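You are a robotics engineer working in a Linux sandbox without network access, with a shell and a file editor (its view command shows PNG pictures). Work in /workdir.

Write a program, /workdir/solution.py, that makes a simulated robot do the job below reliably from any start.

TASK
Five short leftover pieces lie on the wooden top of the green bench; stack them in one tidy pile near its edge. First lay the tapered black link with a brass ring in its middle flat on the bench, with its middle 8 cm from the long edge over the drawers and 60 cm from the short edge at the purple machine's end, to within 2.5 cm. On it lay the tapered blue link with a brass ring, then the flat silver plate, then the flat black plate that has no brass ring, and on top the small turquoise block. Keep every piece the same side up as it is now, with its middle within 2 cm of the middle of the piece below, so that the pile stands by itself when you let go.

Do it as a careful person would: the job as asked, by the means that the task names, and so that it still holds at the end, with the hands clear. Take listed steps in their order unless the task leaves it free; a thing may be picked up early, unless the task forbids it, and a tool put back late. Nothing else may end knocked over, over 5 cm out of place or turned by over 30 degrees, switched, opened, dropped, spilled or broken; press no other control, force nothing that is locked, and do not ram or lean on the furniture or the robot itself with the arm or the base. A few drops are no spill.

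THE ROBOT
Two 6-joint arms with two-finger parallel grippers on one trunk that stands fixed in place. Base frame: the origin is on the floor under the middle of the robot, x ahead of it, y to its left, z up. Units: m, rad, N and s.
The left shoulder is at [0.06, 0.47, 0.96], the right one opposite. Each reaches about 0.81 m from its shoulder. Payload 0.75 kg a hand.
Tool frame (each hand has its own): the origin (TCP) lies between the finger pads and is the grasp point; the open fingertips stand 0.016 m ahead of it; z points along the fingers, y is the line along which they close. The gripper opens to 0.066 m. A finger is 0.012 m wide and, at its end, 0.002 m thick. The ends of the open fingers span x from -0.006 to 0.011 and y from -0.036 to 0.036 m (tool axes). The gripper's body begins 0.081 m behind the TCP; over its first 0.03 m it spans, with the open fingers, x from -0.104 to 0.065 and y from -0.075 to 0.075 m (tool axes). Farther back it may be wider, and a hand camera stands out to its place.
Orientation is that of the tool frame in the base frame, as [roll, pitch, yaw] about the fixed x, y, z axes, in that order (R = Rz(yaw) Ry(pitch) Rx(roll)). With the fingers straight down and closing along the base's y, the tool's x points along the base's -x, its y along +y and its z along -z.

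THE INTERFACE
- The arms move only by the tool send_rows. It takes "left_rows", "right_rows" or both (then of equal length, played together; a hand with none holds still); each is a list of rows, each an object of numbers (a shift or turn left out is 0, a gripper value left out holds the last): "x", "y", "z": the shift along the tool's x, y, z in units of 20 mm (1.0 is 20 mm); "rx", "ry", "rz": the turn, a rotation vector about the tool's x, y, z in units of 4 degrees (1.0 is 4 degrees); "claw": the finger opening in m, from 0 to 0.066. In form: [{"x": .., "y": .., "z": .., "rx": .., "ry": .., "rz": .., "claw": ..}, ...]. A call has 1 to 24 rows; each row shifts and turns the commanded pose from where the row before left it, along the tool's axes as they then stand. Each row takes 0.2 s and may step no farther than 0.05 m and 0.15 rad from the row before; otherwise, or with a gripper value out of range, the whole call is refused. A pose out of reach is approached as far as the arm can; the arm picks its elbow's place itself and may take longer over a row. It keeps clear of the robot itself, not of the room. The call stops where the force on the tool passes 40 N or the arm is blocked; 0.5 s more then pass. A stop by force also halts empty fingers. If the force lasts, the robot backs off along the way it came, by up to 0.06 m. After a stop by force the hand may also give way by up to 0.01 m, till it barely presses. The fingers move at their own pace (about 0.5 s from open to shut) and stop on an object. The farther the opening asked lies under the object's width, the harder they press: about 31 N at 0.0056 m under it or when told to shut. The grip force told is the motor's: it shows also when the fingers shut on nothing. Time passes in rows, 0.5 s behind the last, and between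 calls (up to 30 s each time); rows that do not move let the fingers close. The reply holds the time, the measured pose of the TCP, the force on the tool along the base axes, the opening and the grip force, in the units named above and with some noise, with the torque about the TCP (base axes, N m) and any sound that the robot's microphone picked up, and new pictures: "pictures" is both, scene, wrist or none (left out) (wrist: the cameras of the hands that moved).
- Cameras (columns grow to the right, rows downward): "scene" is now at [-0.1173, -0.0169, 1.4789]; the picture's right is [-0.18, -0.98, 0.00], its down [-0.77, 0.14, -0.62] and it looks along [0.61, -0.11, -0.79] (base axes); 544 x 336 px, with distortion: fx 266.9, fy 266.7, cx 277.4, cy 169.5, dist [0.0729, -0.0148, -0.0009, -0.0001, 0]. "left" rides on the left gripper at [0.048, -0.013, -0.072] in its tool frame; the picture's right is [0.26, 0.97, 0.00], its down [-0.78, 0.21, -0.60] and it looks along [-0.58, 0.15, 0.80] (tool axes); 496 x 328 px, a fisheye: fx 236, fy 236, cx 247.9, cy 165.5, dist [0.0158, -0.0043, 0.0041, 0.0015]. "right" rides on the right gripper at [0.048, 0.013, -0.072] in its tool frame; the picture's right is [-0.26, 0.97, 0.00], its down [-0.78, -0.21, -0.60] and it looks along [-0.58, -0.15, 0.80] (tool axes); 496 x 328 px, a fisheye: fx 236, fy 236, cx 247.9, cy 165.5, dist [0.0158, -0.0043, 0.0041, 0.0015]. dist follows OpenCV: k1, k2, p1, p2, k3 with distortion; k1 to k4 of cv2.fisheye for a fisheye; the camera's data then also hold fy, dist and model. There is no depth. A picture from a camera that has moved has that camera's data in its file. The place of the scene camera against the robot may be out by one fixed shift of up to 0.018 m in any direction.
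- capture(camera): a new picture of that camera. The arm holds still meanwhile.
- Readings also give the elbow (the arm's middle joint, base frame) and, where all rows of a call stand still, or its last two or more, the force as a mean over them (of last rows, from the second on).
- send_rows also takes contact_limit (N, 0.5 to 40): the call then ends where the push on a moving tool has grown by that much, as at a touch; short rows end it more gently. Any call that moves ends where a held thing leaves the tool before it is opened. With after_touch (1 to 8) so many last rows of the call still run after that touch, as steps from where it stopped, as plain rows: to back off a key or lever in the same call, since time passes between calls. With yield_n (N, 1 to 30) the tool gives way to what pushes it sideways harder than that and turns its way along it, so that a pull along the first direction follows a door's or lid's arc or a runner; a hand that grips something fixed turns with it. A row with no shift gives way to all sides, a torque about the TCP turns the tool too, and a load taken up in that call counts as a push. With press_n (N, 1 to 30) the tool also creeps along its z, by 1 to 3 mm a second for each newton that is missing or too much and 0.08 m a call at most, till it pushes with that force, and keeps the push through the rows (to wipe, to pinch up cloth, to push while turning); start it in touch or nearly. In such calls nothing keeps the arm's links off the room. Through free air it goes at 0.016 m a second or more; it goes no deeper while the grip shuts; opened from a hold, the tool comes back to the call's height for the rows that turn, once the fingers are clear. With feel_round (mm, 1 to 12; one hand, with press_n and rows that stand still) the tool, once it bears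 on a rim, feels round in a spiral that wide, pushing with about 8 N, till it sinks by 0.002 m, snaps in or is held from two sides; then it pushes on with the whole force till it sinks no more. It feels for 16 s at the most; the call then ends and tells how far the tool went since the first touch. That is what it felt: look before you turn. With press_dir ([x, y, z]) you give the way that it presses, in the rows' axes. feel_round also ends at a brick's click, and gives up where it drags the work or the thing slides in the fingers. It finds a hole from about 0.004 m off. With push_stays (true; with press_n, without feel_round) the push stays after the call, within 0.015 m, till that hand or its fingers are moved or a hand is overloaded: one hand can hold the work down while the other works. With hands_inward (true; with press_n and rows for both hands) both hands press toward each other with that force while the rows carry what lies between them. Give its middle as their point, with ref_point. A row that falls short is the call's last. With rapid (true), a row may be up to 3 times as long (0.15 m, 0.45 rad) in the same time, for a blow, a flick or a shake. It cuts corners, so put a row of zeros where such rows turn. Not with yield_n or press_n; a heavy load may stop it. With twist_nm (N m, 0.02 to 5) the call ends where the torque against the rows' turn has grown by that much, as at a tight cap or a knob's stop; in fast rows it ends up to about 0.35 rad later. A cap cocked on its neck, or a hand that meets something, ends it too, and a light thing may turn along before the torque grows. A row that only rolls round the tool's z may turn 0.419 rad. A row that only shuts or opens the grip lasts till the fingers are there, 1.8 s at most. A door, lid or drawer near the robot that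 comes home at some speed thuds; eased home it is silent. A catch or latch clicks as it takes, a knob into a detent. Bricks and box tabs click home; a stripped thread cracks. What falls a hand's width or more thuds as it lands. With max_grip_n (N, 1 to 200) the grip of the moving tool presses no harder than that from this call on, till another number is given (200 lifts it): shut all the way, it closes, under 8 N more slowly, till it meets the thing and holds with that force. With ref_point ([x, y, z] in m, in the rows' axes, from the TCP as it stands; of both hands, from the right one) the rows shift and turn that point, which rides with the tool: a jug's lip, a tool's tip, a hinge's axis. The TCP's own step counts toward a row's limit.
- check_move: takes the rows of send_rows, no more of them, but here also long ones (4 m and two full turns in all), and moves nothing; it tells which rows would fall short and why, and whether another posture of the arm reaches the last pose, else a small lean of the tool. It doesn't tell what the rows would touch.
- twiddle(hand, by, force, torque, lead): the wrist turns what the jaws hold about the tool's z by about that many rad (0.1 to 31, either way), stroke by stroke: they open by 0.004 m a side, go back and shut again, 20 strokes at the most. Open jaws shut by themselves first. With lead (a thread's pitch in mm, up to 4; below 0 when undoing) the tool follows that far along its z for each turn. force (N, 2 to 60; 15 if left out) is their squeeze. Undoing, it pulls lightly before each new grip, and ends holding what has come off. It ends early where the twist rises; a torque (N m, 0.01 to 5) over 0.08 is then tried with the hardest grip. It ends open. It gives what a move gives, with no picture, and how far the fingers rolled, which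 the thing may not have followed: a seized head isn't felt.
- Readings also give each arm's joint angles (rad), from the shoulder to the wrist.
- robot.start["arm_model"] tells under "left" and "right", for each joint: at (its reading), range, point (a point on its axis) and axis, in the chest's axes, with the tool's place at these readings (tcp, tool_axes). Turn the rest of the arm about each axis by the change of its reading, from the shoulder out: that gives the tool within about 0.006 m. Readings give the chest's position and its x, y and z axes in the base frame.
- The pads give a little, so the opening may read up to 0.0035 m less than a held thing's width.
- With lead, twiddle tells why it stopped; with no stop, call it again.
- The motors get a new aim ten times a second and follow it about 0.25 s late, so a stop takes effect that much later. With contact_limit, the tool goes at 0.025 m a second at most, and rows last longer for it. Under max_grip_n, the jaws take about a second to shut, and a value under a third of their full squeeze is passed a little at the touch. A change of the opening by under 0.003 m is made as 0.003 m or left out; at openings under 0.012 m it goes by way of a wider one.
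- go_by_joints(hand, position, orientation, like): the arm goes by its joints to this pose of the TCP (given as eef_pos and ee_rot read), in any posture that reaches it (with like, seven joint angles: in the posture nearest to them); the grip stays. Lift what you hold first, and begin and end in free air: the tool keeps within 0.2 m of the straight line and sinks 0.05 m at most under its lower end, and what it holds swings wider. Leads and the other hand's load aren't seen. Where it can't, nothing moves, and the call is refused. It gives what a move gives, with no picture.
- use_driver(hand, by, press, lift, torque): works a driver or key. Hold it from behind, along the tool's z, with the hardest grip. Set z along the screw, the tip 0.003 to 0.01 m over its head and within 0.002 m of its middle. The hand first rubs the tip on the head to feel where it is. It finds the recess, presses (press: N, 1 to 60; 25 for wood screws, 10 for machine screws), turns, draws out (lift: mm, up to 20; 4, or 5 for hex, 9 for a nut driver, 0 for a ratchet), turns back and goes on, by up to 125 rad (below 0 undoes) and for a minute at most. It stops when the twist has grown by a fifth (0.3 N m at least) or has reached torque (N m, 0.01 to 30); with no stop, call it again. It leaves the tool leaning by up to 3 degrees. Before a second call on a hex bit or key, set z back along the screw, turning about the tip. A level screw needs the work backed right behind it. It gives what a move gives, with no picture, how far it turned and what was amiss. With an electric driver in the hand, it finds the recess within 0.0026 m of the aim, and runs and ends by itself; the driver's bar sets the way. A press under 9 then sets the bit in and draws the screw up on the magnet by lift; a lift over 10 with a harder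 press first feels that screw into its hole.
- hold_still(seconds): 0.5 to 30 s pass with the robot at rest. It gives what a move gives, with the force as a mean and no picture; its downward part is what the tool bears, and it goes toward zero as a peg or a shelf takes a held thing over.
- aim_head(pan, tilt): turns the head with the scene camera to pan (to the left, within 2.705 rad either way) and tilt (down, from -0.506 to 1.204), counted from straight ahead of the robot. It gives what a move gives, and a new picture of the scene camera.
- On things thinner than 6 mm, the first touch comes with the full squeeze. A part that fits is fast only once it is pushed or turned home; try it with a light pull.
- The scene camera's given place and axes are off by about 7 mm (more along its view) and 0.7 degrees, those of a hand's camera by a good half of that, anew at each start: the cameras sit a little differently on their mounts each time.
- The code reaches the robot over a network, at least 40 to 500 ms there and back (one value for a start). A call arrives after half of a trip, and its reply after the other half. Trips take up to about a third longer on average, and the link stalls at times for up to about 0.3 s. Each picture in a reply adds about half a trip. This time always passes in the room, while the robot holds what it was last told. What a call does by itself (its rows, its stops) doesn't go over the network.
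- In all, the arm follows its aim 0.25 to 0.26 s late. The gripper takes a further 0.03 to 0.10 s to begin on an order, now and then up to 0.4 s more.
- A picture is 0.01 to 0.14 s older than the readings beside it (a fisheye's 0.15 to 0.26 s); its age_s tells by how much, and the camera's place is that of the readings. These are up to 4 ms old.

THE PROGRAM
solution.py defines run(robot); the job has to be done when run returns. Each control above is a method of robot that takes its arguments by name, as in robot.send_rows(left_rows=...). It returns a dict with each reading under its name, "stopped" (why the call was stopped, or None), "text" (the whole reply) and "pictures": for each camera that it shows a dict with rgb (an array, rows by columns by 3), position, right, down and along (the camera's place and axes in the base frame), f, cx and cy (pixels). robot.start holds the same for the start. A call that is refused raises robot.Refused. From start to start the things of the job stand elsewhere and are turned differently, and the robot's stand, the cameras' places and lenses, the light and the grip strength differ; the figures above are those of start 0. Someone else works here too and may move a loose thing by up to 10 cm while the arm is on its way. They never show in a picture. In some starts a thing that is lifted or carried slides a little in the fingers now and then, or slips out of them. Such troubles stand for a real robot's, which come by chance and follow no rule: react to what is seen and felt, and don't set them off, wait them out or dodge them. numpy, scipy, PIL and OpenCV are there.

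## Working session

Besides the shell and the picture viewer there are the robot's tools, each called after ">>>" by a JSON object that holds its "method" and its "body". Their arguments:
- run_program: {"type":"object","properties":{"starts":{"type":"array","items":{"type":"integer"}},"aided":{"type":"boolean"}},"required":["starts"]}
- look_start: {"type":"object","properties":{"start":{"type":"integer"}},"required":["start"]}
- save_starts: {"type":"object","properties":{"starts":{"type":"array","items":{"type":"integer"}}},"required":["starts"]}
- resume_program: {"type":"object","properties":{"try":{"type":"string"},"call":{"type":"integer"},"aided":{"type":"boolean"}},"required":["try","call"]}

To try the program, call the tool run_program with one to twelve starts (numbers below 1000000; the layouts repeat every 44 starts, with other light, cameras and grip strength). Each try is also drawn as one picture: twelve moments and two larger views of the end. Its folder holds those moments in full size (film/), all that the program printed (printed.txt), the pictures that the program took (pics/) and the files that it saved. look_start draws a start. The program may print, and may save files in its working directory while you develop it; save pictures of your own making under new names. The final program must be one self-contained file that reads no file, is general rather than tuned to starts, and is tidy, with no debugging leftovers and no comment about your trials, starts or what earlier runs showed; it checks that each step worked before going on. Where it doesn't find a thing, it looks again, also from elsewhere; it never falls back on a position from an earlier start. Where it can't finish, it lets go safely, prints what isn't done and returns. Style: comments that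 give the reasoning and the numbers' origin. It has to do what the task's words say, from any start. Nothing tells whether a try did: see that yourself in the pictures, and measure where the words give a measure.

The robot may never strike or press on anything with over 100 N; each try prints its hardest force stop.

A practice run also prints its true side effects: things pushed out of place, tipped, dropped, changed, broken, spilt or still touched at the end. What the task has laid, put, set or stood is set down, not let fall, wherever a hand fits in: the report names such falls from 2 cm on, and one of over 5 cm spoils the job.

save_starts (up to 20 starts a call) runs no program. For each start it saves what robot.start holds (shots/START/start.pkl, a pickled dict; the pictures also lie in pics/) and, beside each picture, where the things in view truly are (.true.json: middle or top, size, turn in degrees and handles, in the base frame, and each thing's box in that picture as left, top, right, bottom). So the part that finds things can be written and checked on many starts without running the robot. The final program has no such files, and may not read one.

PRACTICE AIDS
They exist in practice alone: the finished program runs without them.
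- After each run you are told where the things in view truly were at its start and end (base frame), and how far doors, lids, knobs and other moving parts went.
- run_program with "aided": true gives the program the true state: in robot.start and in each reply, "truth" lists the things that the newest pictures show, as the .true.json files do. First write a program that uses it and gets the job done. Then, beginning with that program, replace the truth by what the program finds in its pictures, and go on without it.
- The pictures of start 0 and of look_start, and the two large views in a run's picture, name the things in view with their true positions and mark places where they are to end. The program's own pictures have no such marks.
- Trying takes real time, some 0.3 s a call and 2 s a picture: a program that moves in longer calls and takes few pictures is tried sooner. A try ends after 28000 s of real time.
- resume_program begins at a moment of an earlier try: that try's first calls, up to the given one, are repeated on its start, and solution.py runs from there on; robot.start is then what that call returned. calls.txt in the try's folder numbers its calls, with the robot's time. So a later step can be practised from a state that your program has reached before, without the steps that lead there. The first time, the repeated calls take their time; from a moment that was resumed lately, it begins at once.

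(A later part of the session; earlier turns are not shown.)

```bash
cd /workdir && cat src/40_arm.py src/60_plan.py
```

```text
# ---------------------------------------------------------------- the arms

class Setback(Exception):
    """A step didn't go as meant; the job lets go, looks again and plans anew."""


FINGERS_DOWN = np.diag([-1.0, 1.0, -1.0])
JOINTS = np.arange(6)
# The ranges of the arm model less 0.04 rad, in this program's angles: waist (kept to the front),
# shoulder, elbow (0 is straight), forearm roll, wrist pitch, tool roll.
JOINT_MIN = np.array([-1.6, -1.56, 0.04, -3.01, 0.1, -3.01])
JOINT_MAX = np.array([1.6, 1.37, 2.86, 3.01, 2.15, 3.01])
STRAIGHTEST = 0.25      # elbow angle that leaves 5 mm of reach
# How far a joint's lag may stray from the typical one; one that falls further short is blocked.
LAG_SPREAD = np.array([[6, 15, 12, 8, 10, 10], [6, 10, 10, 8, 10, 10]]) * 1e-3
# The readings' error acts like an offset of about 1.5 degrees in each joint, plus the centimetre
# by which the head camera misplaces the robot.  It drifts by so much for each rad gone.
ARM_ERROR = np.repeat([1.5 * DEG, 1.5 * DEG, 10 * MM], 3)
ARM_DRIFT = np.repeat([0.15 * DEG, 0.45 * DEG, 1 * MM], 3)


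def typical_lag(joints):
    """How far the command has to lead each joint (rad) when it turns down and when it turns up.

    Friction and gravity add up when shoulder and elbow lift the hand, else they nearly cancel.
    """
    lifting = -26 - 32 * np.sin(joints[1])
    return np.array([[-3, lifting, -15, -3, -4, -3], [4, -3, 2, 3, 5, 4]]) * 1e-3


def leeway(joints):
    """How far the joints stay from the ends of their ranges."""
    return np.minimum(joints - JOINT_MIN, JOINT_MAX - joints).min()


class Arm:
    """One arm: its kinematics, where its hand truly is, and moves that allow for friction."""

    def __init__(self, robot, side):
        self.robot, self.side = robot, side
        model = robot.start["arm_model"][side]
        chain = np.array([*np.array(model["point"])[[1, 3, 5]], model["tcp"]])
        self.shoulder = chain[0] + robot.start["chest position"]
        self.upper, self.fore, self.wrist = np.linalg.norm(np.diff(chain, axis=0), axis=1)
        self.stand = Pose()         # the robot's base in the bench's frame
        self.load = None            # the held piece, as a Body in the tool's frame
        self._read(robot.start)
        self.command, self.seen_at = self.joints, self.joints
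        self.way = np.ones(6, int)              # 1 where a joint last turned up
        self.extra_lag = np.zeros((2, 6))       # learnt on the way, on top of the typical lag
        self.camera = Estimate(lambda state: self._hand_at(state) @ self.mount, ARM_ERROR)
        self.mount = self.forward(self.joints).inverse() @ View(robot.start["pictures"][side]).told
        # Parked, the hand is drawn in, high, and out of the head camera's way.
        outward = np.sign(self.shoulder[1])
        self.parked = self.inverse(Pose(self.shoulder + (0.17, 0.23 * outward, 0.17),
                                        rot_z(0.9 * outward) @ FINGERS_DOWN))

    @property
    def holding(self):
        return self.load is not None and self.opening > 15 * MM     # half the narrowest piece

    def forward(self, joints):
        """The tool's pose in the base frame."""
        upper = rot_z(joints[0]) @ rot_y(joints[1])
        fore = upper @ rot_y(joints[2])
        tool = fore @ rot_z(joints[3]) @ rot_y(joints[4]) @ rot_z(joints[5])
        return Pose(self.shoulder + self.upper * upper[:, 2] + self.fore * fore[:, 2]
                    + self.wrist * tool[:, 2], tool)

    def inverse(self, tool, straightest=0.0):
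        """Joints, elbow up, for a pose in the base frame; one too far out is drawn in level."""
        x, y, z = tool.p - self.wrist * tool.R[:, 2] - self.shoulder
        a, b = self.upper, self.fore
        cosine = min((x * x + y * y + z * z - a * a - b * b) / (2 * a * b), np.cos(straightest))
        elbow = np.arccos(cosine)
        shoulder = np.arccos(z / np.sqrt(a * a + b * b + 2 * a * b * cosine)) \
            - np.arctan2(b * np.sin(elbow), a + b * cosine)
        waist = np.arctan2(y, x)
        rest = (rot_z(waist) @ rot_y(shoulder + elbow)).T @ tool.R
        return np.array([waist, shoulder, elbow, np.arctan2(rest[1, 2], rest[0, 2]),
                         np.arccos(rest[2, 2]), np.arctan2(rest[2, 1], -rest[2, 0])])

    def _hand_at(self, error, joints=None):
        joints = self.joints if joints is None else joints
        return (self.stand @ self.forward(joints + error[:6])).shifted(error[6:])

    def hand(self, joints=None):
        """Where the tool truly is, now or at these readings."""
        return self._hand_at(self.camera.state, joints)

    def joints_for(self, hand):
        """The readings at which the tool truly has this pose, or comes near it."""
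        error = self.camera.state
        joints = self.inverse(self.stand.inverse() @ hand.shifted(-error[6:]),
                              STRAIGHTEST + max(error[2], 0))
        return np.clip(joints - error[:6], JOINT_MIN, JOINT_MAX)

    def reachable(self, hand):
        return self.hand(self.joints_for(hand))

    def _read(self, reply):
        turn = Rotation.from_euler("xyz", reply[self.side + "_ee_rot"]).as_matrix()
        self.joints = self.inverse(Pose(reply[self.side + "_eef_pos"], turn))
        self.opening = reply[self.side + "_opening"]
        self.reply = reply

    def _send(self, commands, claw=None, **options):
        """Command the joints through these angles, in rows well inside the robot's limits.

        False after a false stop: with the elbow under 1 rad, friction alone can read as 40 N.
        """
        rows, pose = [], self.forward(self.command)
        for start, end in zip([self.command] + commands, commands):
            step = self.forward(end).minus(pose)
            count = 1 + int(max(np.linalg.norm(step[:3]) / 0.04, np.linalg.norm(step[3:]) / 0.13))
            for joints in np.linspace(start, end, count + 1)[1:]:
                last, pose = pose, self.forward(joints)
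                shift, turn = pose.minus(last).reshape(2, 3) @ last.R
                rows.append(dict(zip(("x", "y", "z", "rx", "ry", "rz"),
                                     [*shift / (20 * MM), *turn / (4 * DEG)])))
        if claw is not None:
            rows[0]["claw"] = claw
        for first in range(0, len(rows), 24):
            self._read(self.robot.send_rows(**{self.side + "_rows": rows[first:first + 24]},
                                            **options))
            if stopped := self.reply["stopped"]:
                self.command = self.joints      # as the robot has reset it
                if "force on the tool" in stopped and self.joints[2] < 1:
                    return False
                raise Setback(stopped)
        self.command = commands[-1]
        return True

    def _rest(self, rows, **options):
        for _ in range(3):
            if self._send([self.command] * rows, **options):
                return
        raise Setback(f"the {self.side} hand is pressed against something")

    def _led(self, joints):
        """The command that brings each joint there, turning the way that it last did."""
        return joints + (typical_lag(joints) + self.extra_lag)[self.way, JOINTS]

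    def _drive(self, path, learn=True, stalls=0):
        """Take the joints along a path; after a false stop go on, unless they keep stalling."""
        start = held = self.joints
        command, moved, commands = self.command, np.zeros(6, bool), []
        for joints in path:
            turning = np.abs(joints - held) > 1.5e-3
            self.way = np.where(turning, joints > held, self.way)
            held = np.where(turning, joints, held)
            command = np.where(turning, self._led(joints), command)
            moved |= turning
            commands.append(command)
        if not self._send(commands):
            stalls += np.abs(self.joints - start).max() < 0.02
            if stalls > 2:
                raise Setback(f"the {self.side} hand is held up")
            rest = path[np.linalg.norm(path - self.joints, axis=1).argmin() + 1:]
            if len(rest):
                self._drive(rest, False, stalls)
        elif learn:
            short = moved * np.clip(held - self.joints, -0.02, 0.02)
            self.extra_lag[self.way, JOINTS] += 0.7 * short
            self.extra_lag = np.clip(self.extra_lag, -LAG_SPREAD, LAG_SPREAD)

    def follow(self, hands, learn=True):
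        """Go through these true poses of the tool, one each 0.2 s."""
        path = np.array([self.joints_for(hand) for hand in hands])
        if np.abs(np.diff([self.joints, *path], axis=0)).max() > 1:
            raise Setback(f"the {self.side} wrist would have to flip")
        self._drive(path, learn)

    def line(self, hand, step=15 * MM, learn=True):
        start = self.hand()
        change = hand.minus(start)
        count = 1 + int(max(np.linalg.norm(change[:3]) / step, np.linalg.norm(change[3:]) / 0.08))
        self.follow([start.nudged(change * share) for share in np.linspace(0, 1, count + 1)[1:]],
                    learn)

    def settle(self, hand, within=1.5 * MM):
        """Go to a pose, or as near as the arm reaches, and work off what friction leaves."""
        hand = self.reachable(hand)
        for _ in range(6):
            self.line(hand, step=8 * MM)
            miss = np.linalg.norm(self.hand().p - hand.p)
            if miss < within:
                return
        if miss > within + 5 * MM:
            raise Setback(f"the {self.side} hand is held up")

    def touch_down(self, hand):
        """Go down to a pose and on till the hand stops following; then take the push off.

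        The force readings are mostly friction, but the arm is soft (about 1 N a millimetre),
        so a step of 4 mm that it doesn't follow tells a touch, and presses only lightly.
        """
        self.line(hand.shifted(-2 * MM * UP), step=4 * MM, learn=False)
        aim = self.joints_for(hand.shifted(-2 * MM * UP))
        for depth in np.arange(6, 100, 4) * MM:
            before, last = self.hand().p[2], aim
            aim = self.joints_for(hand.shifted(-depth * UP))
            self._send([self.command + aim - last])
            if before - self.hand().p[2] < 1.2 * MM and self.hand().p[2] > hand.p[2] - depth + MM:
                break
        self._send([self._led(self.joints)])

    def swing(self, joints):
        """Go by the joints, through free air."""
        change = np.abs(joints - self.joints)
        count = 1 + int(max(change.sum() / 0.14, change[:3].sum() / 0.08))
        self._drive(np.linspace(self.joints, joints, count + 1)[1:])

    def _drawn_in(self, joints):
        """The same waist and rolls with the arm folded as when parked."""
        return np.where([0, 1, 1, 0, 1, 0], self.parked, joints)

    def reach_out(self, hand):
        """From the parked pose to a pose over the bench: turn first, so as to pass the wheel."""
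        above = self.joints_for(hand.shifted(0.07 * UP))
        self.swing(self._drawn_in(above))
        self.swing(above)
        self.line(hand, step=25 * MM)

    def park(self, rise=0.08):
        self.line(self.hand().shifted(rise * UP), step=25 * MM)
        self.swing(self._drawn_in(self.joints))
        self.swing(self.parked)
        # Rows are relative, so their errors add up; this absolute move pins the command again.
        tool = self.forward(self.command)
        with suppress(self.robot.Refused):
            self._read(self.robot.go_by_joints(
                hand=self.side, position=list(tool.p), like=self.reply[self.side + "_joint angles"],
                orientation=list(Rotation.from_matrix(tool.R).as_euler("xyz"))))
        self.extra_lag = np.zeros((2, 6))

    def grip(self, opening):
        self._rest(3, claw=opening)

    def picture(self):
        """A picture after two still rows, since it is up to 0.26 s older than the readings."""
        self._rest(2, pictures="wrist")
        self.camera.loosen((np.linalg.norm(self.joints - self.seen_at) + 0.15) * ARM_DRIFT)
        self.seen_at = self.joints
        return View(self.reply["pictures"][self.side])

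    def calibrate(self):
        """Find how the camera sits on the hand (up to 1 cm off) from the fingers in its picture."""
        for opening in (WIDE_OPEN, 50 * MM, 40 * MM):
            self.grip(opening)
            view, parts = self.picture(), fingers(self.opening)
            blades = [Body(*part) for part in parts[::2]]
            camera = Body(None, self.mount, [5 * MM] * 3 + [0.3 * DEG] * 3)
            starts = [(0, 0, 0)] + box(*[(-4 * MM, 4 * MM)] * 3)
            fit = max((EdgeFit(view, camera, blades, (15, 10, 6, 4, 3, 2, 2),
                               {camera: np.r_[start, 0, 0, 0]}, parts[1::2]) for start in starts),
                      key=lambda fit: fit.merit)
            if min(fit.support.values()) > 0.55:
                self.mount = fit.pose(camera)
                return


# ---------------------------------------------------------------- planning

# `hold` is the tool's pose in the piece's frame.  The open fingers come down `aside` off the
# piece's middle line, and `skew` degrees off square to it.
Grasp = namedtuple("Grasp", "arm hold opening aside skew cost")
DIP = 12 * MM           # how far friction may let a moving hand sink under its path
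CARRY = 30 * MM         # covers that dip and a slide in the fingers, yet keeps a slip's fall short
DETOUR = 8.0            # cost of a stop on the way; costs of about 1 are mild drawbacks


def grasps(arm, solid, skews=(0,), asides=(0,)):
    """Grips across the piece's width.

    Leaning the hand along the piece adds up to 13 cm of reach; beyond 40 degrees the gripper's
    body would meet the bench.  A positive lean raises the camera, which then sees better.
    """
    _, width, height = solid.size
    leans = (-45, -40, -35, -30, -22, -12, 0, 12, 22, 30, 35, 40)
    for flip, lean, skew, aside in itertools.product((0, 180), leans, skews, asides):
        turn = rot_z((flip + skew) * DEG) @ rot_y(lean * DEG) @ FINGERS_DOWN
        # The tips' lower corner ends a fifth of the piece's height, 2.5 mm or more, over its base.
        low = max(height / 5, 2.5 * MM) + TIP_HALF_WIDTH * abs(np.sin(lean * DEG))
        # The stretch of the pads that lies beside the piece is centred on it.
        pad = (height - low) / 2 / np.cos(lean * DEG)
        hold = Pose(UP * (height + low) / 2 - (TIP_AHEAD - pad) * turn[:, 2], turn)
        opening = WIDE_OPEN if skew else width + 20 * MM
        cost = (1.5 if lean > 0 else 2.5) * (lean / 40) ** 2 + 4 * (skew / 30) ** 2
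        yield Grasp(arm, hold, opening, aside * MM * turn[:, 1], skew, cost + abs(aside) / 20)


def presses(arm, solid):
    """Ways to set the fingertips on the piece's top, on either side of its hole."""
    for yaw, lean in itertools.product((0, 90, 180, 270), (0, 12, 22, 30, 40)):
        turn = rot_z(yaw * DEG) @ rot_y(lean * DEG) @ FINGERS_DOWN
        tips = UP * (solid.size[2] + TIP_HALF_WIDTH * np.sin(lean * DEG))
        yield Grasp(arm, Pose(tips - TIP_AHEAD * turn[:, 2], turn), 16 * MM, np.zeros(3), 0,
                    3 * (lean / 40) ** 2)


def backed(hand, height):
    """The tool drawn back along its fingers till it is so much higher."""
    return hand.shifted(height * hand.R[:, 2] / hand.R[2, 2])


def hand_parts(hand, opening):
    return [(solid, hand @ pose) for solid, pose in fingers(opening)] \
        + [(solid, hand) for solid in BODY]


def gap(parts, obstacles):
    """Least distance between two sets of (solid, pose), up to 3 cm; negative if they overlap."""
    points = np.vstack([pose(solid.points) for solid, pose in parts])
    least = 30 * MM
    low, high = points.min(0) - least, points.max(0) + least
    for solid, pose in obstacles:
        corners = pose(solid.corners)
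        if (corners.min(0) < high).all() and (corners.max(0) > low).all():
            theirs = pose(solid.points)
            least = min(least, solid.distance(pose.inverse()(points)).min(),
                        *(part.distance(at.inverse()(theirs)).min() for part, at in parts))
    return least


def strain(arm, hand):
    """Cost of a pose for the joints: it grows near a straight elbow and near their ends."""
    joints = arm.joints_for(hand.shifted(15 * MM * UP))
    elbow = joints[2] + min(arm.camera.state[2], 0)
    if elbow < STRAIGHTEST + 0.08 or leeway(joints) < 0.04:
        return np.inf
    return 6 * ramp(elbow, 0.8, 0.33) ** 2 + 3 * ramp(leeway(joints), 0.36, 0.04) ** 2


def cheapest(options, extra):
    """The best (cost, item), where extra(item) adds to the cost and is slow to work out."""
    best = np.inf, None
    for cost, item in sorted(options, key=lambda option: option[0]):
        if cost >= best[0]:
            break
        cost += extra(item)
        if cost < best[0]:
            best = cost, item
    return best


class Planner:
    """Ways to take one piece to a goal: straight there, or by a stop where it is gripped anew.

    A stop serves to change hands, or to bring in a piece that only a skewed grip can reach.
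    Without a goal the piece is only put out of the way.
    """

    def __init__(self, world, arms, piece, goal):
        self.arms, self.piece, self.goal = arms, piece, goal
        self.obstacles = world.obstacles(but=piece)

    def crowding(self, grasp, place, gripping=False):
        """Cost of the open hand's nearness to other things, the piece itself and the bench."""
        hand = place @ grasp.hold.shifted(grasp.aside * gripping)
        parts = hand_parts(hand, grasp.opening)
        jaws, body = parts[:-len(BODY)], parts[-len(BODY):]
        body += hand_parts(backed(hand, 40 * MM), grasp.opening)        # on its way in and out
        straddled = [(self.piece.solid, place)] if grasp.opening > self.piece.solid.size[1] else []
        rooms = np.array([gap(jaws, self.obstacles), gap(jaws, straddled),
                          gap(body, self.obstacles + [(BENCH, Pose())])])
        if gripping and grasp.skew:     # the fingers swing the piece square, and shift it by 1 cm
            swung = self.piece.solid, place @ flat((0, 0, 0), grasp.skew * DEG)
            rooms[0] = min(rooms[0], gap([swung], self.obstacles) - 10 * MM)
        if min(pose(solid.corners)[:, 2].min() for solid, pose in jaws) < 0:    # at a tilted piece
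            return np.inf
        tight = ramp(rooms, np.array([10, 9, 16]) * MM, np.array([1, 1, 2]) * MM)
        return np.inf if tight.max() == 1 else tight ** 2 @ (9, 4, 6)

    @cached_property
    def ends(self):
        """The goal either way round; none if the piece itself has no room there."""
        above = self.goal.shifted(3 * MM * UP)
        level = [(solid, pose) for solid, pose in self.obstacles
                 if pose(solid.corners)[:, 2].max() > above.p[2]]
        if gap([(self.piece.solid, above)], level) < 3 * MM:
            return []
        return [self.goal, self.goal @ flat((0, 0, 0), np.pi)]

    @cached_property
    def stops(self):
        """Free places on the bench, off the pile's site, with the cost of going on from each."""
        finals = [(grasp.cost + strain(arm, end @ grasp.hold) + self.crowding(grasp, end), grasp)
                  for arm in self.arms for grasp in grasps(arm, self.piece.solid)
                  for end in (self.ends if self.goal else [])]
        finals = [final for final in finals if np.isfinite(final[0])]
        stops = []
        for x, y, yaw in itertools.product((0.08, 0.12, 0.16, 0.22), np.arange(0.3, 1.0, 0.05),
                                           (0, 45, 90, 135)):
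            place = flat((x, y, 0), yaw * DEG)
            if gap([(self.piece.solid, place)], self.obstacles + [(LINK, GOAL)]) < 30 * MM:
                continue
            cost = 0.0
            if self.goal:
                cost = cheapest(
                    [(cost + strain(grasp.arm, place @ grasp.hold), grasp) for cost, grasp in finals],
                    lambda grasp: self.crowding(grasp, place))[0]
            if np.isfinite(cost):
                cost += DETOUR + 4 * place.apart(GOAL)
                stops += [(cost, place), (cost, place @ flat((0, 0, 0), np.pi))]
        return stops

    def _reach(self, grasp, start, places):
        """The best of these (cost, place) for a piece that is held by this grasp at start."""
        def extra(place):
            cost = self.crowding(grasp, place)
            return cost if np.isfinite(cost) and self.route(grasp, start, place) else np.inf

        return cheapest([(cost + strain(grasp.arm, place @ grasp.hold) + 3 * place.apart(start)
                          + 2 * (self._turn(grasp, start, place) / np.pi) ** 2, place)
                         for cost, place in places], extra)

    def onward(self, grasp, start):
        """The cost of the rest of the way, and the next place for the piece."""
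        best = np.inf, None
        if self.goal and not grasp.skew:
            best = self._reach(grasp, start, [(0.0, end) for end in self.ends])
        if best[0] > DETOUR:
            best = min(best, self._reach(grasp, start, self.stops), key=lambda option: option[0])
        return best

    def choose(self):
        """The best grasp on the piece as it lies, or None."""
        start = self.piece.pose

        def extra(grasp):
            cost = self.crowding(grasp, start, gripping=True)
            return cost + self.onward(grasp, start)[0] if np.isfinite(cost) else cost

        options = [grasp for arm in self.arms for grasp in itertools.chain(
            grasps(arm, self.piece.solid, asides=(-7, -4, 0, 4, 7)),
            grasps(arm, self.piece.solid, skews=(-40, -34, -27, -20, -10, 10, 20, 27, 34, 40)))]
        return self._best(options, extra)

    def _best(self, options, extra):
        """The cheapest of these grasps, where each failure of a like one counts against it."""
        def cost(grasp):
            hand = self.grip_pose(grasp)
            failures = sum(arm is grasp.arm and np.linalg.norm(hand.minus(tried)[3:]) < 20 * DEG
                           for arm, tried in self.piece.failures())
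            return grasp.cost + strain(grasp.arm, hand) + 4 * failures

        return cheapest([(cost(grasp), grasp) for grasp in options], extra)[1]

    def room(self, shift=0):
        return gap([(self.piece.solid, self.piece.pose.shifted(shift))], self.obstacles)

    def cramped(self, grasp):
        """Whether the fingers would come within about 6 mm of a close neighbour."""
        return self.room() < 25 * MM and self.crowding(grasp, self.piece.pose, gripping=True) > 2

    def slide(self):
        """A way to press on the piece and the shift that gives it the most room; None if none."""
        start, solid, room = self.piece.pose, self.piece.solid, self.room()
        shifts = [rot_z(way * DEG) @ (length, 0, 0)
                  for way in range(0, 360, 30) for length in (0.025, 0.04, 0.06)]
        # Its middle stays 4 cm inside the bench, and it comes no nearer to anything on the way.
        shifts = [shift for shift in shifts if (start.p + shift)[0] > 0.04
                  and self.room(shift) > min(room + 5 * MM, 25 * MM)
                  and all(self.room(shift * share) > min(room, 10 * MM) - MM
                          for share in (0.2, 0.5, 0.75))]
        if self.piece.under or not shifts:
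            return None
        shift = max(shifts, key=lambda shift: self.room(shift) - 0.1 * np.linalg.norm(shift)
                    - 0.05 * start.shifted(shift).apart(GOAL))
        end = start.shifted(shift)
        press = self._best([press for arm in self.arms for press in presses(arm, solid)],
                           lambda press: strain(press.arm, end @ press.hold)
                           + self.crowding(press, start) + self.crowding(press, end))
        return (press, shift) if press else None

    def grip_pose(self, grasp):
        return self.piece.pose @ grasp.hold.shifted(grasp.aside)

    def hover(self, grasp):
        """A pose behind the grip that is clear of things by more than the arm may be off."""
        hands = [grasp.arm.reachable(backed(self.grip_pose(grasp), height))
                 for height in np.arange(0.08, 0.17, 0.02)]
        return max(hands, key=lambda hand: gap(hand_parts(hand, grasp.opening), self.obstacles))

    @staticmethod
    def _turn(grasp, start, end):
        """The piece's turn between two places, the way round that waist and tool roll can go."""
        change = grasp.arm.joints_for(end @ grasp.hold) - grasp.arm.joints_for(start @ grasp.hold)
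        rolled = change[0] - change[5]
        return rolled + wrap(end.yaw - start.yaw - rolled)

    def route(self, grasp, start, end, bow=0.0):
        """Tool poses that carry the piece level and low from over start to over end, or None.

        Halfway, the route lies `bow` to the left of the straight line.
        """
        arm, turn, length = grasp.arm, self._turn(grasp, start, end), end.apart(start)
        shares = np.linspace(0, 1, 2 + int(max((length + abs(bow)) / 0.02, abs(turn) / 0.1)))
        way = end.p - start.p
        places = start.p + np.outer(shares, way) \
            + np.outer(np.sin(np.pi * shares), np.cross(UP, way) * bow / max(length, MM))
        for low in CARRY + np.array([0, 10, 25, 50]) * MM:
            # It climbs late, but is over a pile's top from 12 cm before it.
            places[:, 2] = np.maximum(low, np.maximum(
                (start.p[2] + CARRY) * ramp(shares * length, 0.3, 0.12),
                (end.p[2] + CARRY) * ramp((1 - shares) * length, 0.3, 0.12)))
            hands = [flat(place, start.yaw + turn * share) @ grasp.hold
                     for place, share in zip(places, shares)]
            path = np.array([arm.joints_for(hand) for hand in hands])
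            if np.abs(np.diff(path, axis=0)).max() > 0.5 or leeway(path) <= 0:
                return None
            if all(self._clear(grasp, arm.hand(joints).shifted(-DIP * UP)) for joints in path):
                return hands
        return None

    def hazard(self, place):
        """Cost of a slip here: on another's edge a piece tumbles over, at the bench's it falls."""
        room = gap([(self.piece.solid, flat(place.p * (1, 1, 0), place.yaw))], self.obstacles)
        return ramp(room, 10 * MM, -5 * MM) + 2 * ramp(place.p[0], 0.06, 0.01)

    def safest_route(self, grasp, start, end):
        """The route that keeps most to the bare bench, without being long or hard on the arm."""
        def cost(hands):
            return sum(self.hazard(grasp.arm.reachable(hand) @ grasp.hold.inverse())
                       + 0.1 + 0.05 * min(strain(grasp.arm, hand), 8) for hand in hands)

        routes = [self.route(grasp, start, end, bow) for bow in np.arange(-120, 121, 20) * MM
                  if abs(bow) <= 0.6 * end.apart(start)]
        return min(filter(None, routes), key=cost, default=None)

    def _clear(self, grasp, hand):
        """Whether the hand and its load pass here, with the load's middle over the bench."""
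        load = hand @ grasp.hold.inverse()
        parts = [(self.piece.solid, load)] + hand_parts(hand, self.piece.solid.size[1])
        return load.p[0] > 0 and gap(parts, self.obstacles) > 8 * MM
```

```bash
cd /workdir && ls runs | tail -30; cat dev/brief.sh; cat dev/look.py; cat dev/t_fall.py; grep -n -i "setback\|fallen" runs/016_start104/log.txt runs/016_start97/log.txt runs/016_start102/log.txt runs/016_start106/log.txt | cut -c1-260
```

```text
012_start8
012_start9
013_start46
013_start48
013_start49
013_start50
013_start51
013_start54
013_start59
013_start61
014_start44
014_start45
014_start47
014_start60
015_start55
015_start56
015_start57
015_start62
016_start100
016_start101
016_start102
016_start104
016_start106
016_start107
016_start88
016_start89
016_start91
016_start96
016_start97
016_start99
#!/bin/sh
# usage: brief.sh RUN [N lines]
grep "PICK\|INJECTED\|FALLEN\|SLIDE\|SETBACK\|STRAY\|MISSING\|STOPPED\|TEXT\|REFUSED\|Traceback\|Error\|head strains" /workdir/runs/$1/log.txt | cut -c1-${3:-130} | head -${2:-30}
# draw map (green) for given RUN:CALL looks without re-fitting
from snap import *
ims=[]
for a in sys.argv[1:]:
    run,c=a.split(':'); s=[s for s in snaps(run) if s['call']==int(c)][0]; w,v,cam,arm=restore(s)
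    th=[(p.solid,p.pose) for p in w.lying()]
    ims.append(cv2.resize(drawfit(v,cam.pose,[(p.solid,p.pose) for p in w.uncovered()]+[(BENCH,Pose())],1.5,FIXTURES+th),(744,492)))
while len(ims)%2: ims.append(ims[0]*0)
cv2.imwrite('pics/a.png',np.vstack([np.hstack(ims[i:i+2]) for i in range(0,len(ims),2)])[...,::-1])
from snap import *
import solution as S
runs=[a for a in sys.argv[1:] if ':' not in a]; want=[a for a in sys.argv[1:] if ':' in a]
ims=[]
for run in runs or sorted({a.split(':')[0] for a in want}):
    for s in snaps(run):
        if 'fallen' not in s or (want and f"{run}:{s['call']}" not in want): continue
        w,v,cam,arm=restore(s); p=[p for p in w.pieces if p.name==s['fallen']][0]; p.sure=False
        w.find_fallen(v,cam,p); e=err(s,p.name,p.solid,p.pose)
        c=[t for t in s['truth'] or [] if t['name']==KIND[p.name]]
        t=c and min(c,key=lambda t:np.linalg.norm(np.array(t['centre'])-s['frame']-p.pose.p))
        print(run[4:],s['call'],p.name,'SURE' if p.sure else '----','z%.0f tilt%.0f'%(p.pose.p[2]*1e3,np.degrees(np.arccos(min(p.pose.R[2,2],1)))),'err',e,'true tilt',t and t.get('tilt',0),getattr(w,'dbg',''),flush=True)
        ims.append(cv2.resize(drawfit(v,cam.pose,[(p.solid,p.pose)],1.5,FIXTURES),(620,410)))
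if want:
    while len(ims)%3: ims.append(ims[0]*0)
    cv2.imwrite('pics/a.png',np.vstack([np.hstack(ims[i:i+3]) for i in range(0,len(ims),3)])[...,::-1])
runs/016_start104/log.txt:14: 24 FALLEN black link sure sc 85/45 88/39 81/36 78/32 66/31 55/29 0/9 33/75 tilt [0.0 0.0] blal[212 530 0] 89 err[-0.4 -0.5 -0.0] -0.6
runs/016_start104/log.txt:15: 24 SETBACK in pick the black link isn't where it was
runs/016_start97/log.txt:14: 24 FALLEN black link sure sc 22/20 30/13 27/10 57/52 71/35 67/39 59/38 45/39 tilt [-4.7 -9.5] blal[174 640 28] 80 err[-15.8 4.0 28.2] 169.8
runs/016_start97/log.txt:15: 24 SETBACK in pick the black link isn't where it was
runs/016_start97/log.txt:24: 40 FALLEN black link sure sc 80/100 76/100 68/100 60/100 53/100 47/100 41/100 43/78 tilt [0.0 0.0] blal[181 640 0] 88 err[-7.8 2.8 -0.0] -1.6
runs/016_start97/log.txt:25: 40 SETBACK in pick the black link isn't where it was
runs/016_start102/log.txt:108:192 SETBACK in settle the left hand is held up
runs/016_start106/log.txt:103:149 SETBACK in settle the left hand is held up
```

```bash
cd /workdir && export PYTHONPATH=$PYTHONPATH:dev && sed -n 1,34p runs/016_start104/log.txt | cut -c1-330; echo; sed -n 1,45p runs/016_start97/log.txt | cut -c1-330; python dev/t_fall.py 016_start104:24 016_start97:24 016_start97:40
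```

```text
  1 TEXT left joints allow a turn about the tool's z of: [3.665, -2.269] None
  5   grip 66 -> 66.0 hand [228.0 700.5 1123.3]
  6 mount left [-6.9 6.5 9.0]
  7 TEXT right joints allow a turn about the tool's z of: [3.491, -2.443] None
 11   grip 66 -> 66.0 hand [229.9 -700.1 1125.6]
 12 mount right [1.8 1.6 -4.9]
 15 head strain [0] sc [] su [81] []
 15 SURVEY blal[181 590 0] 90 err[-0.3 -0.9 0.0] 0.4 | blul[59 750 -0] 90 err[-1.3 -0.1 -0.0] 0.3 | silp[115 484 -0] 89 err[-0.4 -0.6 -0.0] -0.8 | blap[130 902 0] 1 err[-1.1 -0.4 0.0] 0.9 | turb[284 797 -0] 90 err[0.4 -0.7 -0.0] -0.2  clutter 1
 15 PICK black link left lean 30 skew 0 aside 0 q [-0.72 1.00 0.68 -0.43 1.13 -2.18]
 16   grip 56 -> 55.9 hand [-67.9 1292.3 224.3]
 22 look l hand[179 648 106] moved[-0.9 6.5 6.4][-0.4 0.1 -0.3] strain[0] sc[86/100 83/18 93/24 73/4] su[100 75]  :: blal[181 590 0] 90 err[-0.4 -1.2 0.0] -0.4
 23   settle n1 first [1 -1 -1] miss [0.9 -1.3 -1.1] lag [-10 -9 3 10]
 24 look l hand[181 611 48] moved[-0.7 0.2 -0.8][-0.2 -0.0 0.2] strain[0 0] sc[33/90 97/30] su[98 60]  :: silp[114 484 0] 90 err[-1.2 -0.6 0.0] -0.5
 24 FALLEN black link sure sc 85/45 88/39 81/36 78/32 66/31 55/29 0/9 33/75 tilt [0.0 0.0] blal[212 530 0] 89 err[-0.4 -0.5 -0.0] -0.6
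 24 SETBACK in pick the black link isn't where it was
 25   grip 56 -> 55.9 hand [182.2 610.3 49.0]
 33 head strain [0] sc [84/100 72/100 88/100 88/100 69/100] su [100 99 100 98 100 79] []
 33 SURVEY blal[212 531 0] 90 err[0.0 0.1 0.0] -0.2 | blul[59 750 -0] 90 err[-1.4 -0.2 -0.0] 0.2 | silp[114 485 0] 90 err[-0.8 -0.4 0.0] -0.4 | blap[130 902 0] 1 err[-1.2 -0.3 0.0] 0.8 | turb[284 797 -0] 90 err[-0.2 -0.9 -0.0] -0.1  clutter 1
 33 SLIDE[-12.5 21.7 0.0] black link right lean 30 skew 0 aside 0 q [0.87 0.90 0.82 -0.44 1.11 -2.13]
 34   grip 16 -> 15.9 hand [-71.8 -110.5 222.5]
 39 look r hand[158 529 107] moved[2.8 -1.1 -4.0][3.0 2.0 -3.5] strain[4] sc[63/100 19/73 82/100] su[99 96 75]  :: blal[214 529 -0] 91 err[1.5 -1.8 -0.0] 0.9 | turb[282 798 0] 90 err[-1.7 0.1 0.0] -0.3
 41   settle n2 first [0 -1 -4] miss [1.6 0.0 -2.1] lag [-1 -4 -6 6]
 42 look r hand[196 530 54] moved[2.1 0.8 0.8][0.4 0.5 -0.3] strain[3] sc[56/86 18/1 41/90 68/56] su[100 100 88 0]  :: blal[214 529 -0] 91 err[1.8 -2.3 -0.0] 0.7 | blap[129 900 -0] 1 err[-1.9 -1.8 -0.0] 1.3 | turb[284 800 0] 90 err[-0.3 1.7 0.0] -0.2
 47   settle n5 first [0 2 -2] miss [0.5 -1.0 0.3] lag [-2 7 -10 -3]
 50   touch miss [0.5 1.2 -0.7] F [3.9, 3.0, 3.6]
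 53 look r hand[171 545 84] moved[0.2 0.1 0.2][-0.1 0.1 0.0] strain[0 0] sc[64/100 35/100 77/100] su[100 96 30]  :: blal[208 546 -0] 91 err[1.9 -1.6 -0.0] 0.9 | turb[284 800 0] 90 err[-0.2 2.1 0.0] -0.5
 59 head strain [0] sc [88/100 72/100 88/100 88/100 69/100] su [99 100 100 97 100 79] []
 59 SURVEY blal[207 547 -0] 91 err[1.0 -1.4 -0.0] 0.8 | blul[59 750 -0] 90 err[-1.4 -0.2 -0.0] 0.2 | silp[114 485 0] 90 err[-0.6 -0.3 0.0] -0.3 | blap[129 901 -0] 1 err[-1.5 -1.0 -0.0] 1.2 | turb[284 799 0] 90 err[-0.4 1.1 0.0] -0.4  clutter 1
 59 PICK black link right lean 30 skew 0 aside 7 q [0.65 0.93 0.81 0.41 1.13 1.99]
 60   grip 56 -> 55.9 hand [-66.2 -99.2 231.5]
 65 look r hand[196 487 119] moved[-5.4 4.1 0.0][0.4 2.0 0.1] strain[1] sc[64/100 97/44] su[100 100 85]  :: blal[206 546 -0] 90 err[0.1 -1.5 -0.0] -0.4 | silp[114 485 0] 90 err[-0.6 -0.4 0.0] -0.4
 67   settle n2 first [-0 -1 -4] miss [1.3 1.1 1.6] lag [-5 7 -3 -3]
 68 look r hand[200 526 53] moved[-0.1 1.2 0.4][-0.2 -0.1 0.3] strain[0] sc[68/100 24/6 16/8] su[100 70]  :: blal[206 546 -0] 90 err[0.3 -2.4 -0.0] -0.5
 74   settle n6 first [-0 0 -2] miss [0.2 -0.1 3.9] lag [0 11 -9 -2]

  1 TEXT left joints allow a turn about the tool's z of: [4.014, -1.92] None
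  6   grip 66 -> 66.0 hand [228.0 699.5 1123.4]
  7 mount left [-1.8 0.6 -7.9]
  8 TEXT right joints allow a turn about the tool's z of: [2.094, -3.84] None
 12   grip 66 -> 66.0 hand [228.4 -700.9 1122.8]
 13 mount right [-3.7 1.0 -2.2]
 16 head strain [0] sc [] su [86] []
 16 SURVEY blal[106 582 -0] 90 err[-1.2 -0.5 -0.0] -0.2 | blul[221 805 -0] 89 err[-0.9 -0.1 -0.0] -0.5 | silp[183 373 0] 90 err[-0.6 -1.5 0.0] 0.0 | blap[224 717 0] -0 err[-0.2 -0.3 0.0] -0.0 | turb[323 537 -0] 90 err[-1.1 -1.0 -0.0] -0.3  clutter 1
 16 PICK black link right lean -0 skew 0 aside 0 q [0.96 0.80 0.96 0.00 1.39 -0.62]
 17   grip 56 -> 56.0 hand [-29.0 -68.0 224.4]
 22 look r hand[95 594 108] moved[-11.7 13.8 7.3][2.5 -0.9 3.3] strain[2] sc[82/87 80/82 83/12 74/78] su[100 88 68 26]  :: blal[106 579 -0] 92 err[-0.7 -3.2 -0.0] 1.6 | blul[220 807 0] 91 err[-1.9 1.6 0.0] 1.5 | turb[322 538 -0] 93 err[-1.5 -0.4 -0.0] 3.2
 23   settle n1 first [0 -0 -3] miss [0.4 -0.5 -2.7] lag [1 -6 -1 1]
 24 look r hand[108 574 50] moved[1.5 -4.5 2.8][0.2 1.1 -0.4] strain[11] sc[1/100 74/99 63/54 73/29] su[72 75 54 60]  :: blul[218 807 0] 92 err[-4.2 2.3 0.0] 2.1 | blap[221 719 0] 0 err[-3.1 2.5 0.0] 0.3 | turb[321 538 -0] 95 err[-2.8 -0.1 -0.0] 4.6
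 24 FALLEN black link sure sc 22/20 30/13 27/10 57/52 71/35 67/39 59/38 45/39 tilt [-4.7 -9.5] blal[174 640 28] 80 err[-15.8 4.0 28.2] 169.8
 24 SETBACK in pick the black link isn't where it was
 25   grip 56 -> 56.0 hand [107.0 577.6 45.5]
 32 head strain [0] sc [85/100 78/100 75/100 90/100 81/100] su [77 98 99 86 100 86] []
 32 SURVEY blal[170 640 24] 81 err[-20.5 3.5 24.2] -8.8 | blul[220 807 0] 92 err[-2.3 1.9 0.0] 1.8 | silp[184 374 0] 90 err[-0.5 -0.9 0.0] -0.1 | blap[221 718 0] -0 err[-2.7 1.3 0.0] -0.2 | turb[322 538 -0] 94 err[-2.0 0.0 -0.0] 4.0  clutter 1
 32 PICK black link left lean 18 skew 0 aside 0 q [-0.87 0.80 0.92 -0.14 1.10 -2.24]
 33   grip 56 -> 56.0 hand [-13.4 1333.5 223.7]
 38 look l hand[151 692 119] moved[-8.0 18.6 -2.2][1.5 1.3 0.7] strain[2] sc[83/81 80/98 64/42 15/0] su[64 85 100 60]  :: blal[177 637 18] 84 err[-12.7 1.3 18.3] -6.0 | blul[220 807 0] 89 err[-2.5 2.1 0.0] -1.4 | blap[218 719 0] -1 err[-5.6 1.9 0.0] -1.4
 39   settle n1 first [2 0 -1] miss [2.3 0.2 -0.9] lag [-4 1 -2 4]
 40 look l hand[175 652 69] moved[0.7 1.1 0.9][-0.8 0.4 0.4] strain[2 2] sc[67/100 79/100 65/74 80/11] su[92 100 45]  :: blul[219 807 0] 89 err[-3.4 1.9 0.0] -1.4 | blap[219 718 0] -1 err[-5.5 1.3 0.0] -1.1
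 40 FALLEN black link sure sc 80/100 76/100 68/100 60/100 53/100 47/100 41/100 43/78 tilt [0.0 0.0] blal[181 640 0] 88 err[-7.8 2.8 -0.0] -1.6
 40 SETBACK in pick the black link isn't where it was
 41   grip 56 -> 56.0 hand [174.1 650.4 68.7]
 49 head strain [0] sc [85/100 80/100 76/100 84/100 80/100] su [100 98 98 97 100 86] []
 49 SURVEY blal[188 638 0] 90 err[-1.5 1.2 0.0] -0.5 | blul[220 807 0] 89 err[-2.2 1.6 0.0] -1.3 | silp[184 374 0] 90 err[-0.5 -0.6 0.0] -0.2 | blap[219 718 0] -1 err[-5.0 1.1 0.0] -0.8 | turb[322 538 -0] 93 err[-2.0 0.1 -0.0] 3.3  clutter 1
 49 PICK black link right lean 30 skew 0 aside 0 q [0.75 0.90 0.88 0.42 1.06 2.22]
 50   grip 56 -> 56.0 hand [-23.0 -60.8 238.6]
 55 look r hand[196 596 103] moved[7.8 10.5 5.4][2.4 2.5 -1.1] strain[4] sc[75/100 25/19 84/31] su[96 98 85]  :: blal[186 641 0] 90 err[-3.1 3.6 0.0] 0.4 | blap[220 716 0] 1 err[-4.3 -0.6 0.0] 0.7
 56   settle n1 first [0 -1 -1] miss [0.2 -0.8 -1.5] lag [0 -0 -1 -6]
 57 look r hand[186 617 46] moved[0.1 -0.2 -2.4][0.1 0.4 -0.3] strain[2] sc[80/100 78/7] su[100 60]  :: blal[186 641 0] 90 err[-3.5 3.9 0.0] 0.3
 63   settle n6 first [-1 -0 -1] miss [0.8 0.0 -0.2] lag [2 -1 -3 -5]
 65 look r hand[185 636 19] moved[0.2 -0.0 -0.2][0.1 0.1 -0.1] strain[0] sc[73/100 85/8] su[100 45]  :: blal[185 641 0] 90 err[-3.9 3.9 0.0] 0.3
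 66   settle n1 first [1 0 -0] miss [0.7 0.2 -0.2] lag [2 -5 -0 -5]
 67   grip 0 -> 35.0 hand [186.3 636.8 19.6]
 68 PUT skew 0
 69   load su [88] state [0.4 0.1 0.2] [-0.6 0.2 -0.2] open 35.0  LOAD[186.6 642.1 31.0] tilt[0.3 -0.9] err[-4.5 4.0 -0.0] 0.1
 69 look r hand[187 637 51] moved[0.3 -0.1 -0.0][-0.1 -0.0 0.0] strain[0] sc[84/35] su[85 65]  LOAD[186.9 641.9 30.9] tilt[0.3 -0.9] err[-4.2 3.9 -0.1] 0.1 :: blap[219 717 0] 1 err[-4.6 -0.3 0.0] 0.6
 70   settle n1 first [-1 0 0] miss [-1.0 0.5 0.1] lag [2 -5 -0 -5]
 71   carried to [80 600 0] 90
 72   load su [100] state [0.4 0.2 0.3] [-0.8 -0.0 -0.3] open 35.0  LOAD[80.4 599.0 29.3] tilt[-0.4 -0.2] err[-2.6 1.1 -0.7] 0.0 TILT1
 72 look r hand[81 594 49] moved[0.2 -0.2 -0.3][0.0 0.0 -0.2] strain[0] sc[] su[45]  LOAD[80.6 598.9 29.1] tilt[-0.4 -0.2] err[-2.4 0.9 -0.9] -0.1 TILT1 :: 
 73   settle n1 first [-1 -0 -1] miss [-1.1 -0.0 -0.8] lag [-2 -5 -0 -4]
start104 24 black link SURE z0 tilt0 err [-0.4 -0.6 -0. ] true tilt 0 
start97 24 black link SURE z30 tilt12 err [-16.8   3.8  29.6] true tilt 0 
start97 40 black link SURE z0 tilt0 err [-8.   2.7 -0. ] true tilt 0 
```

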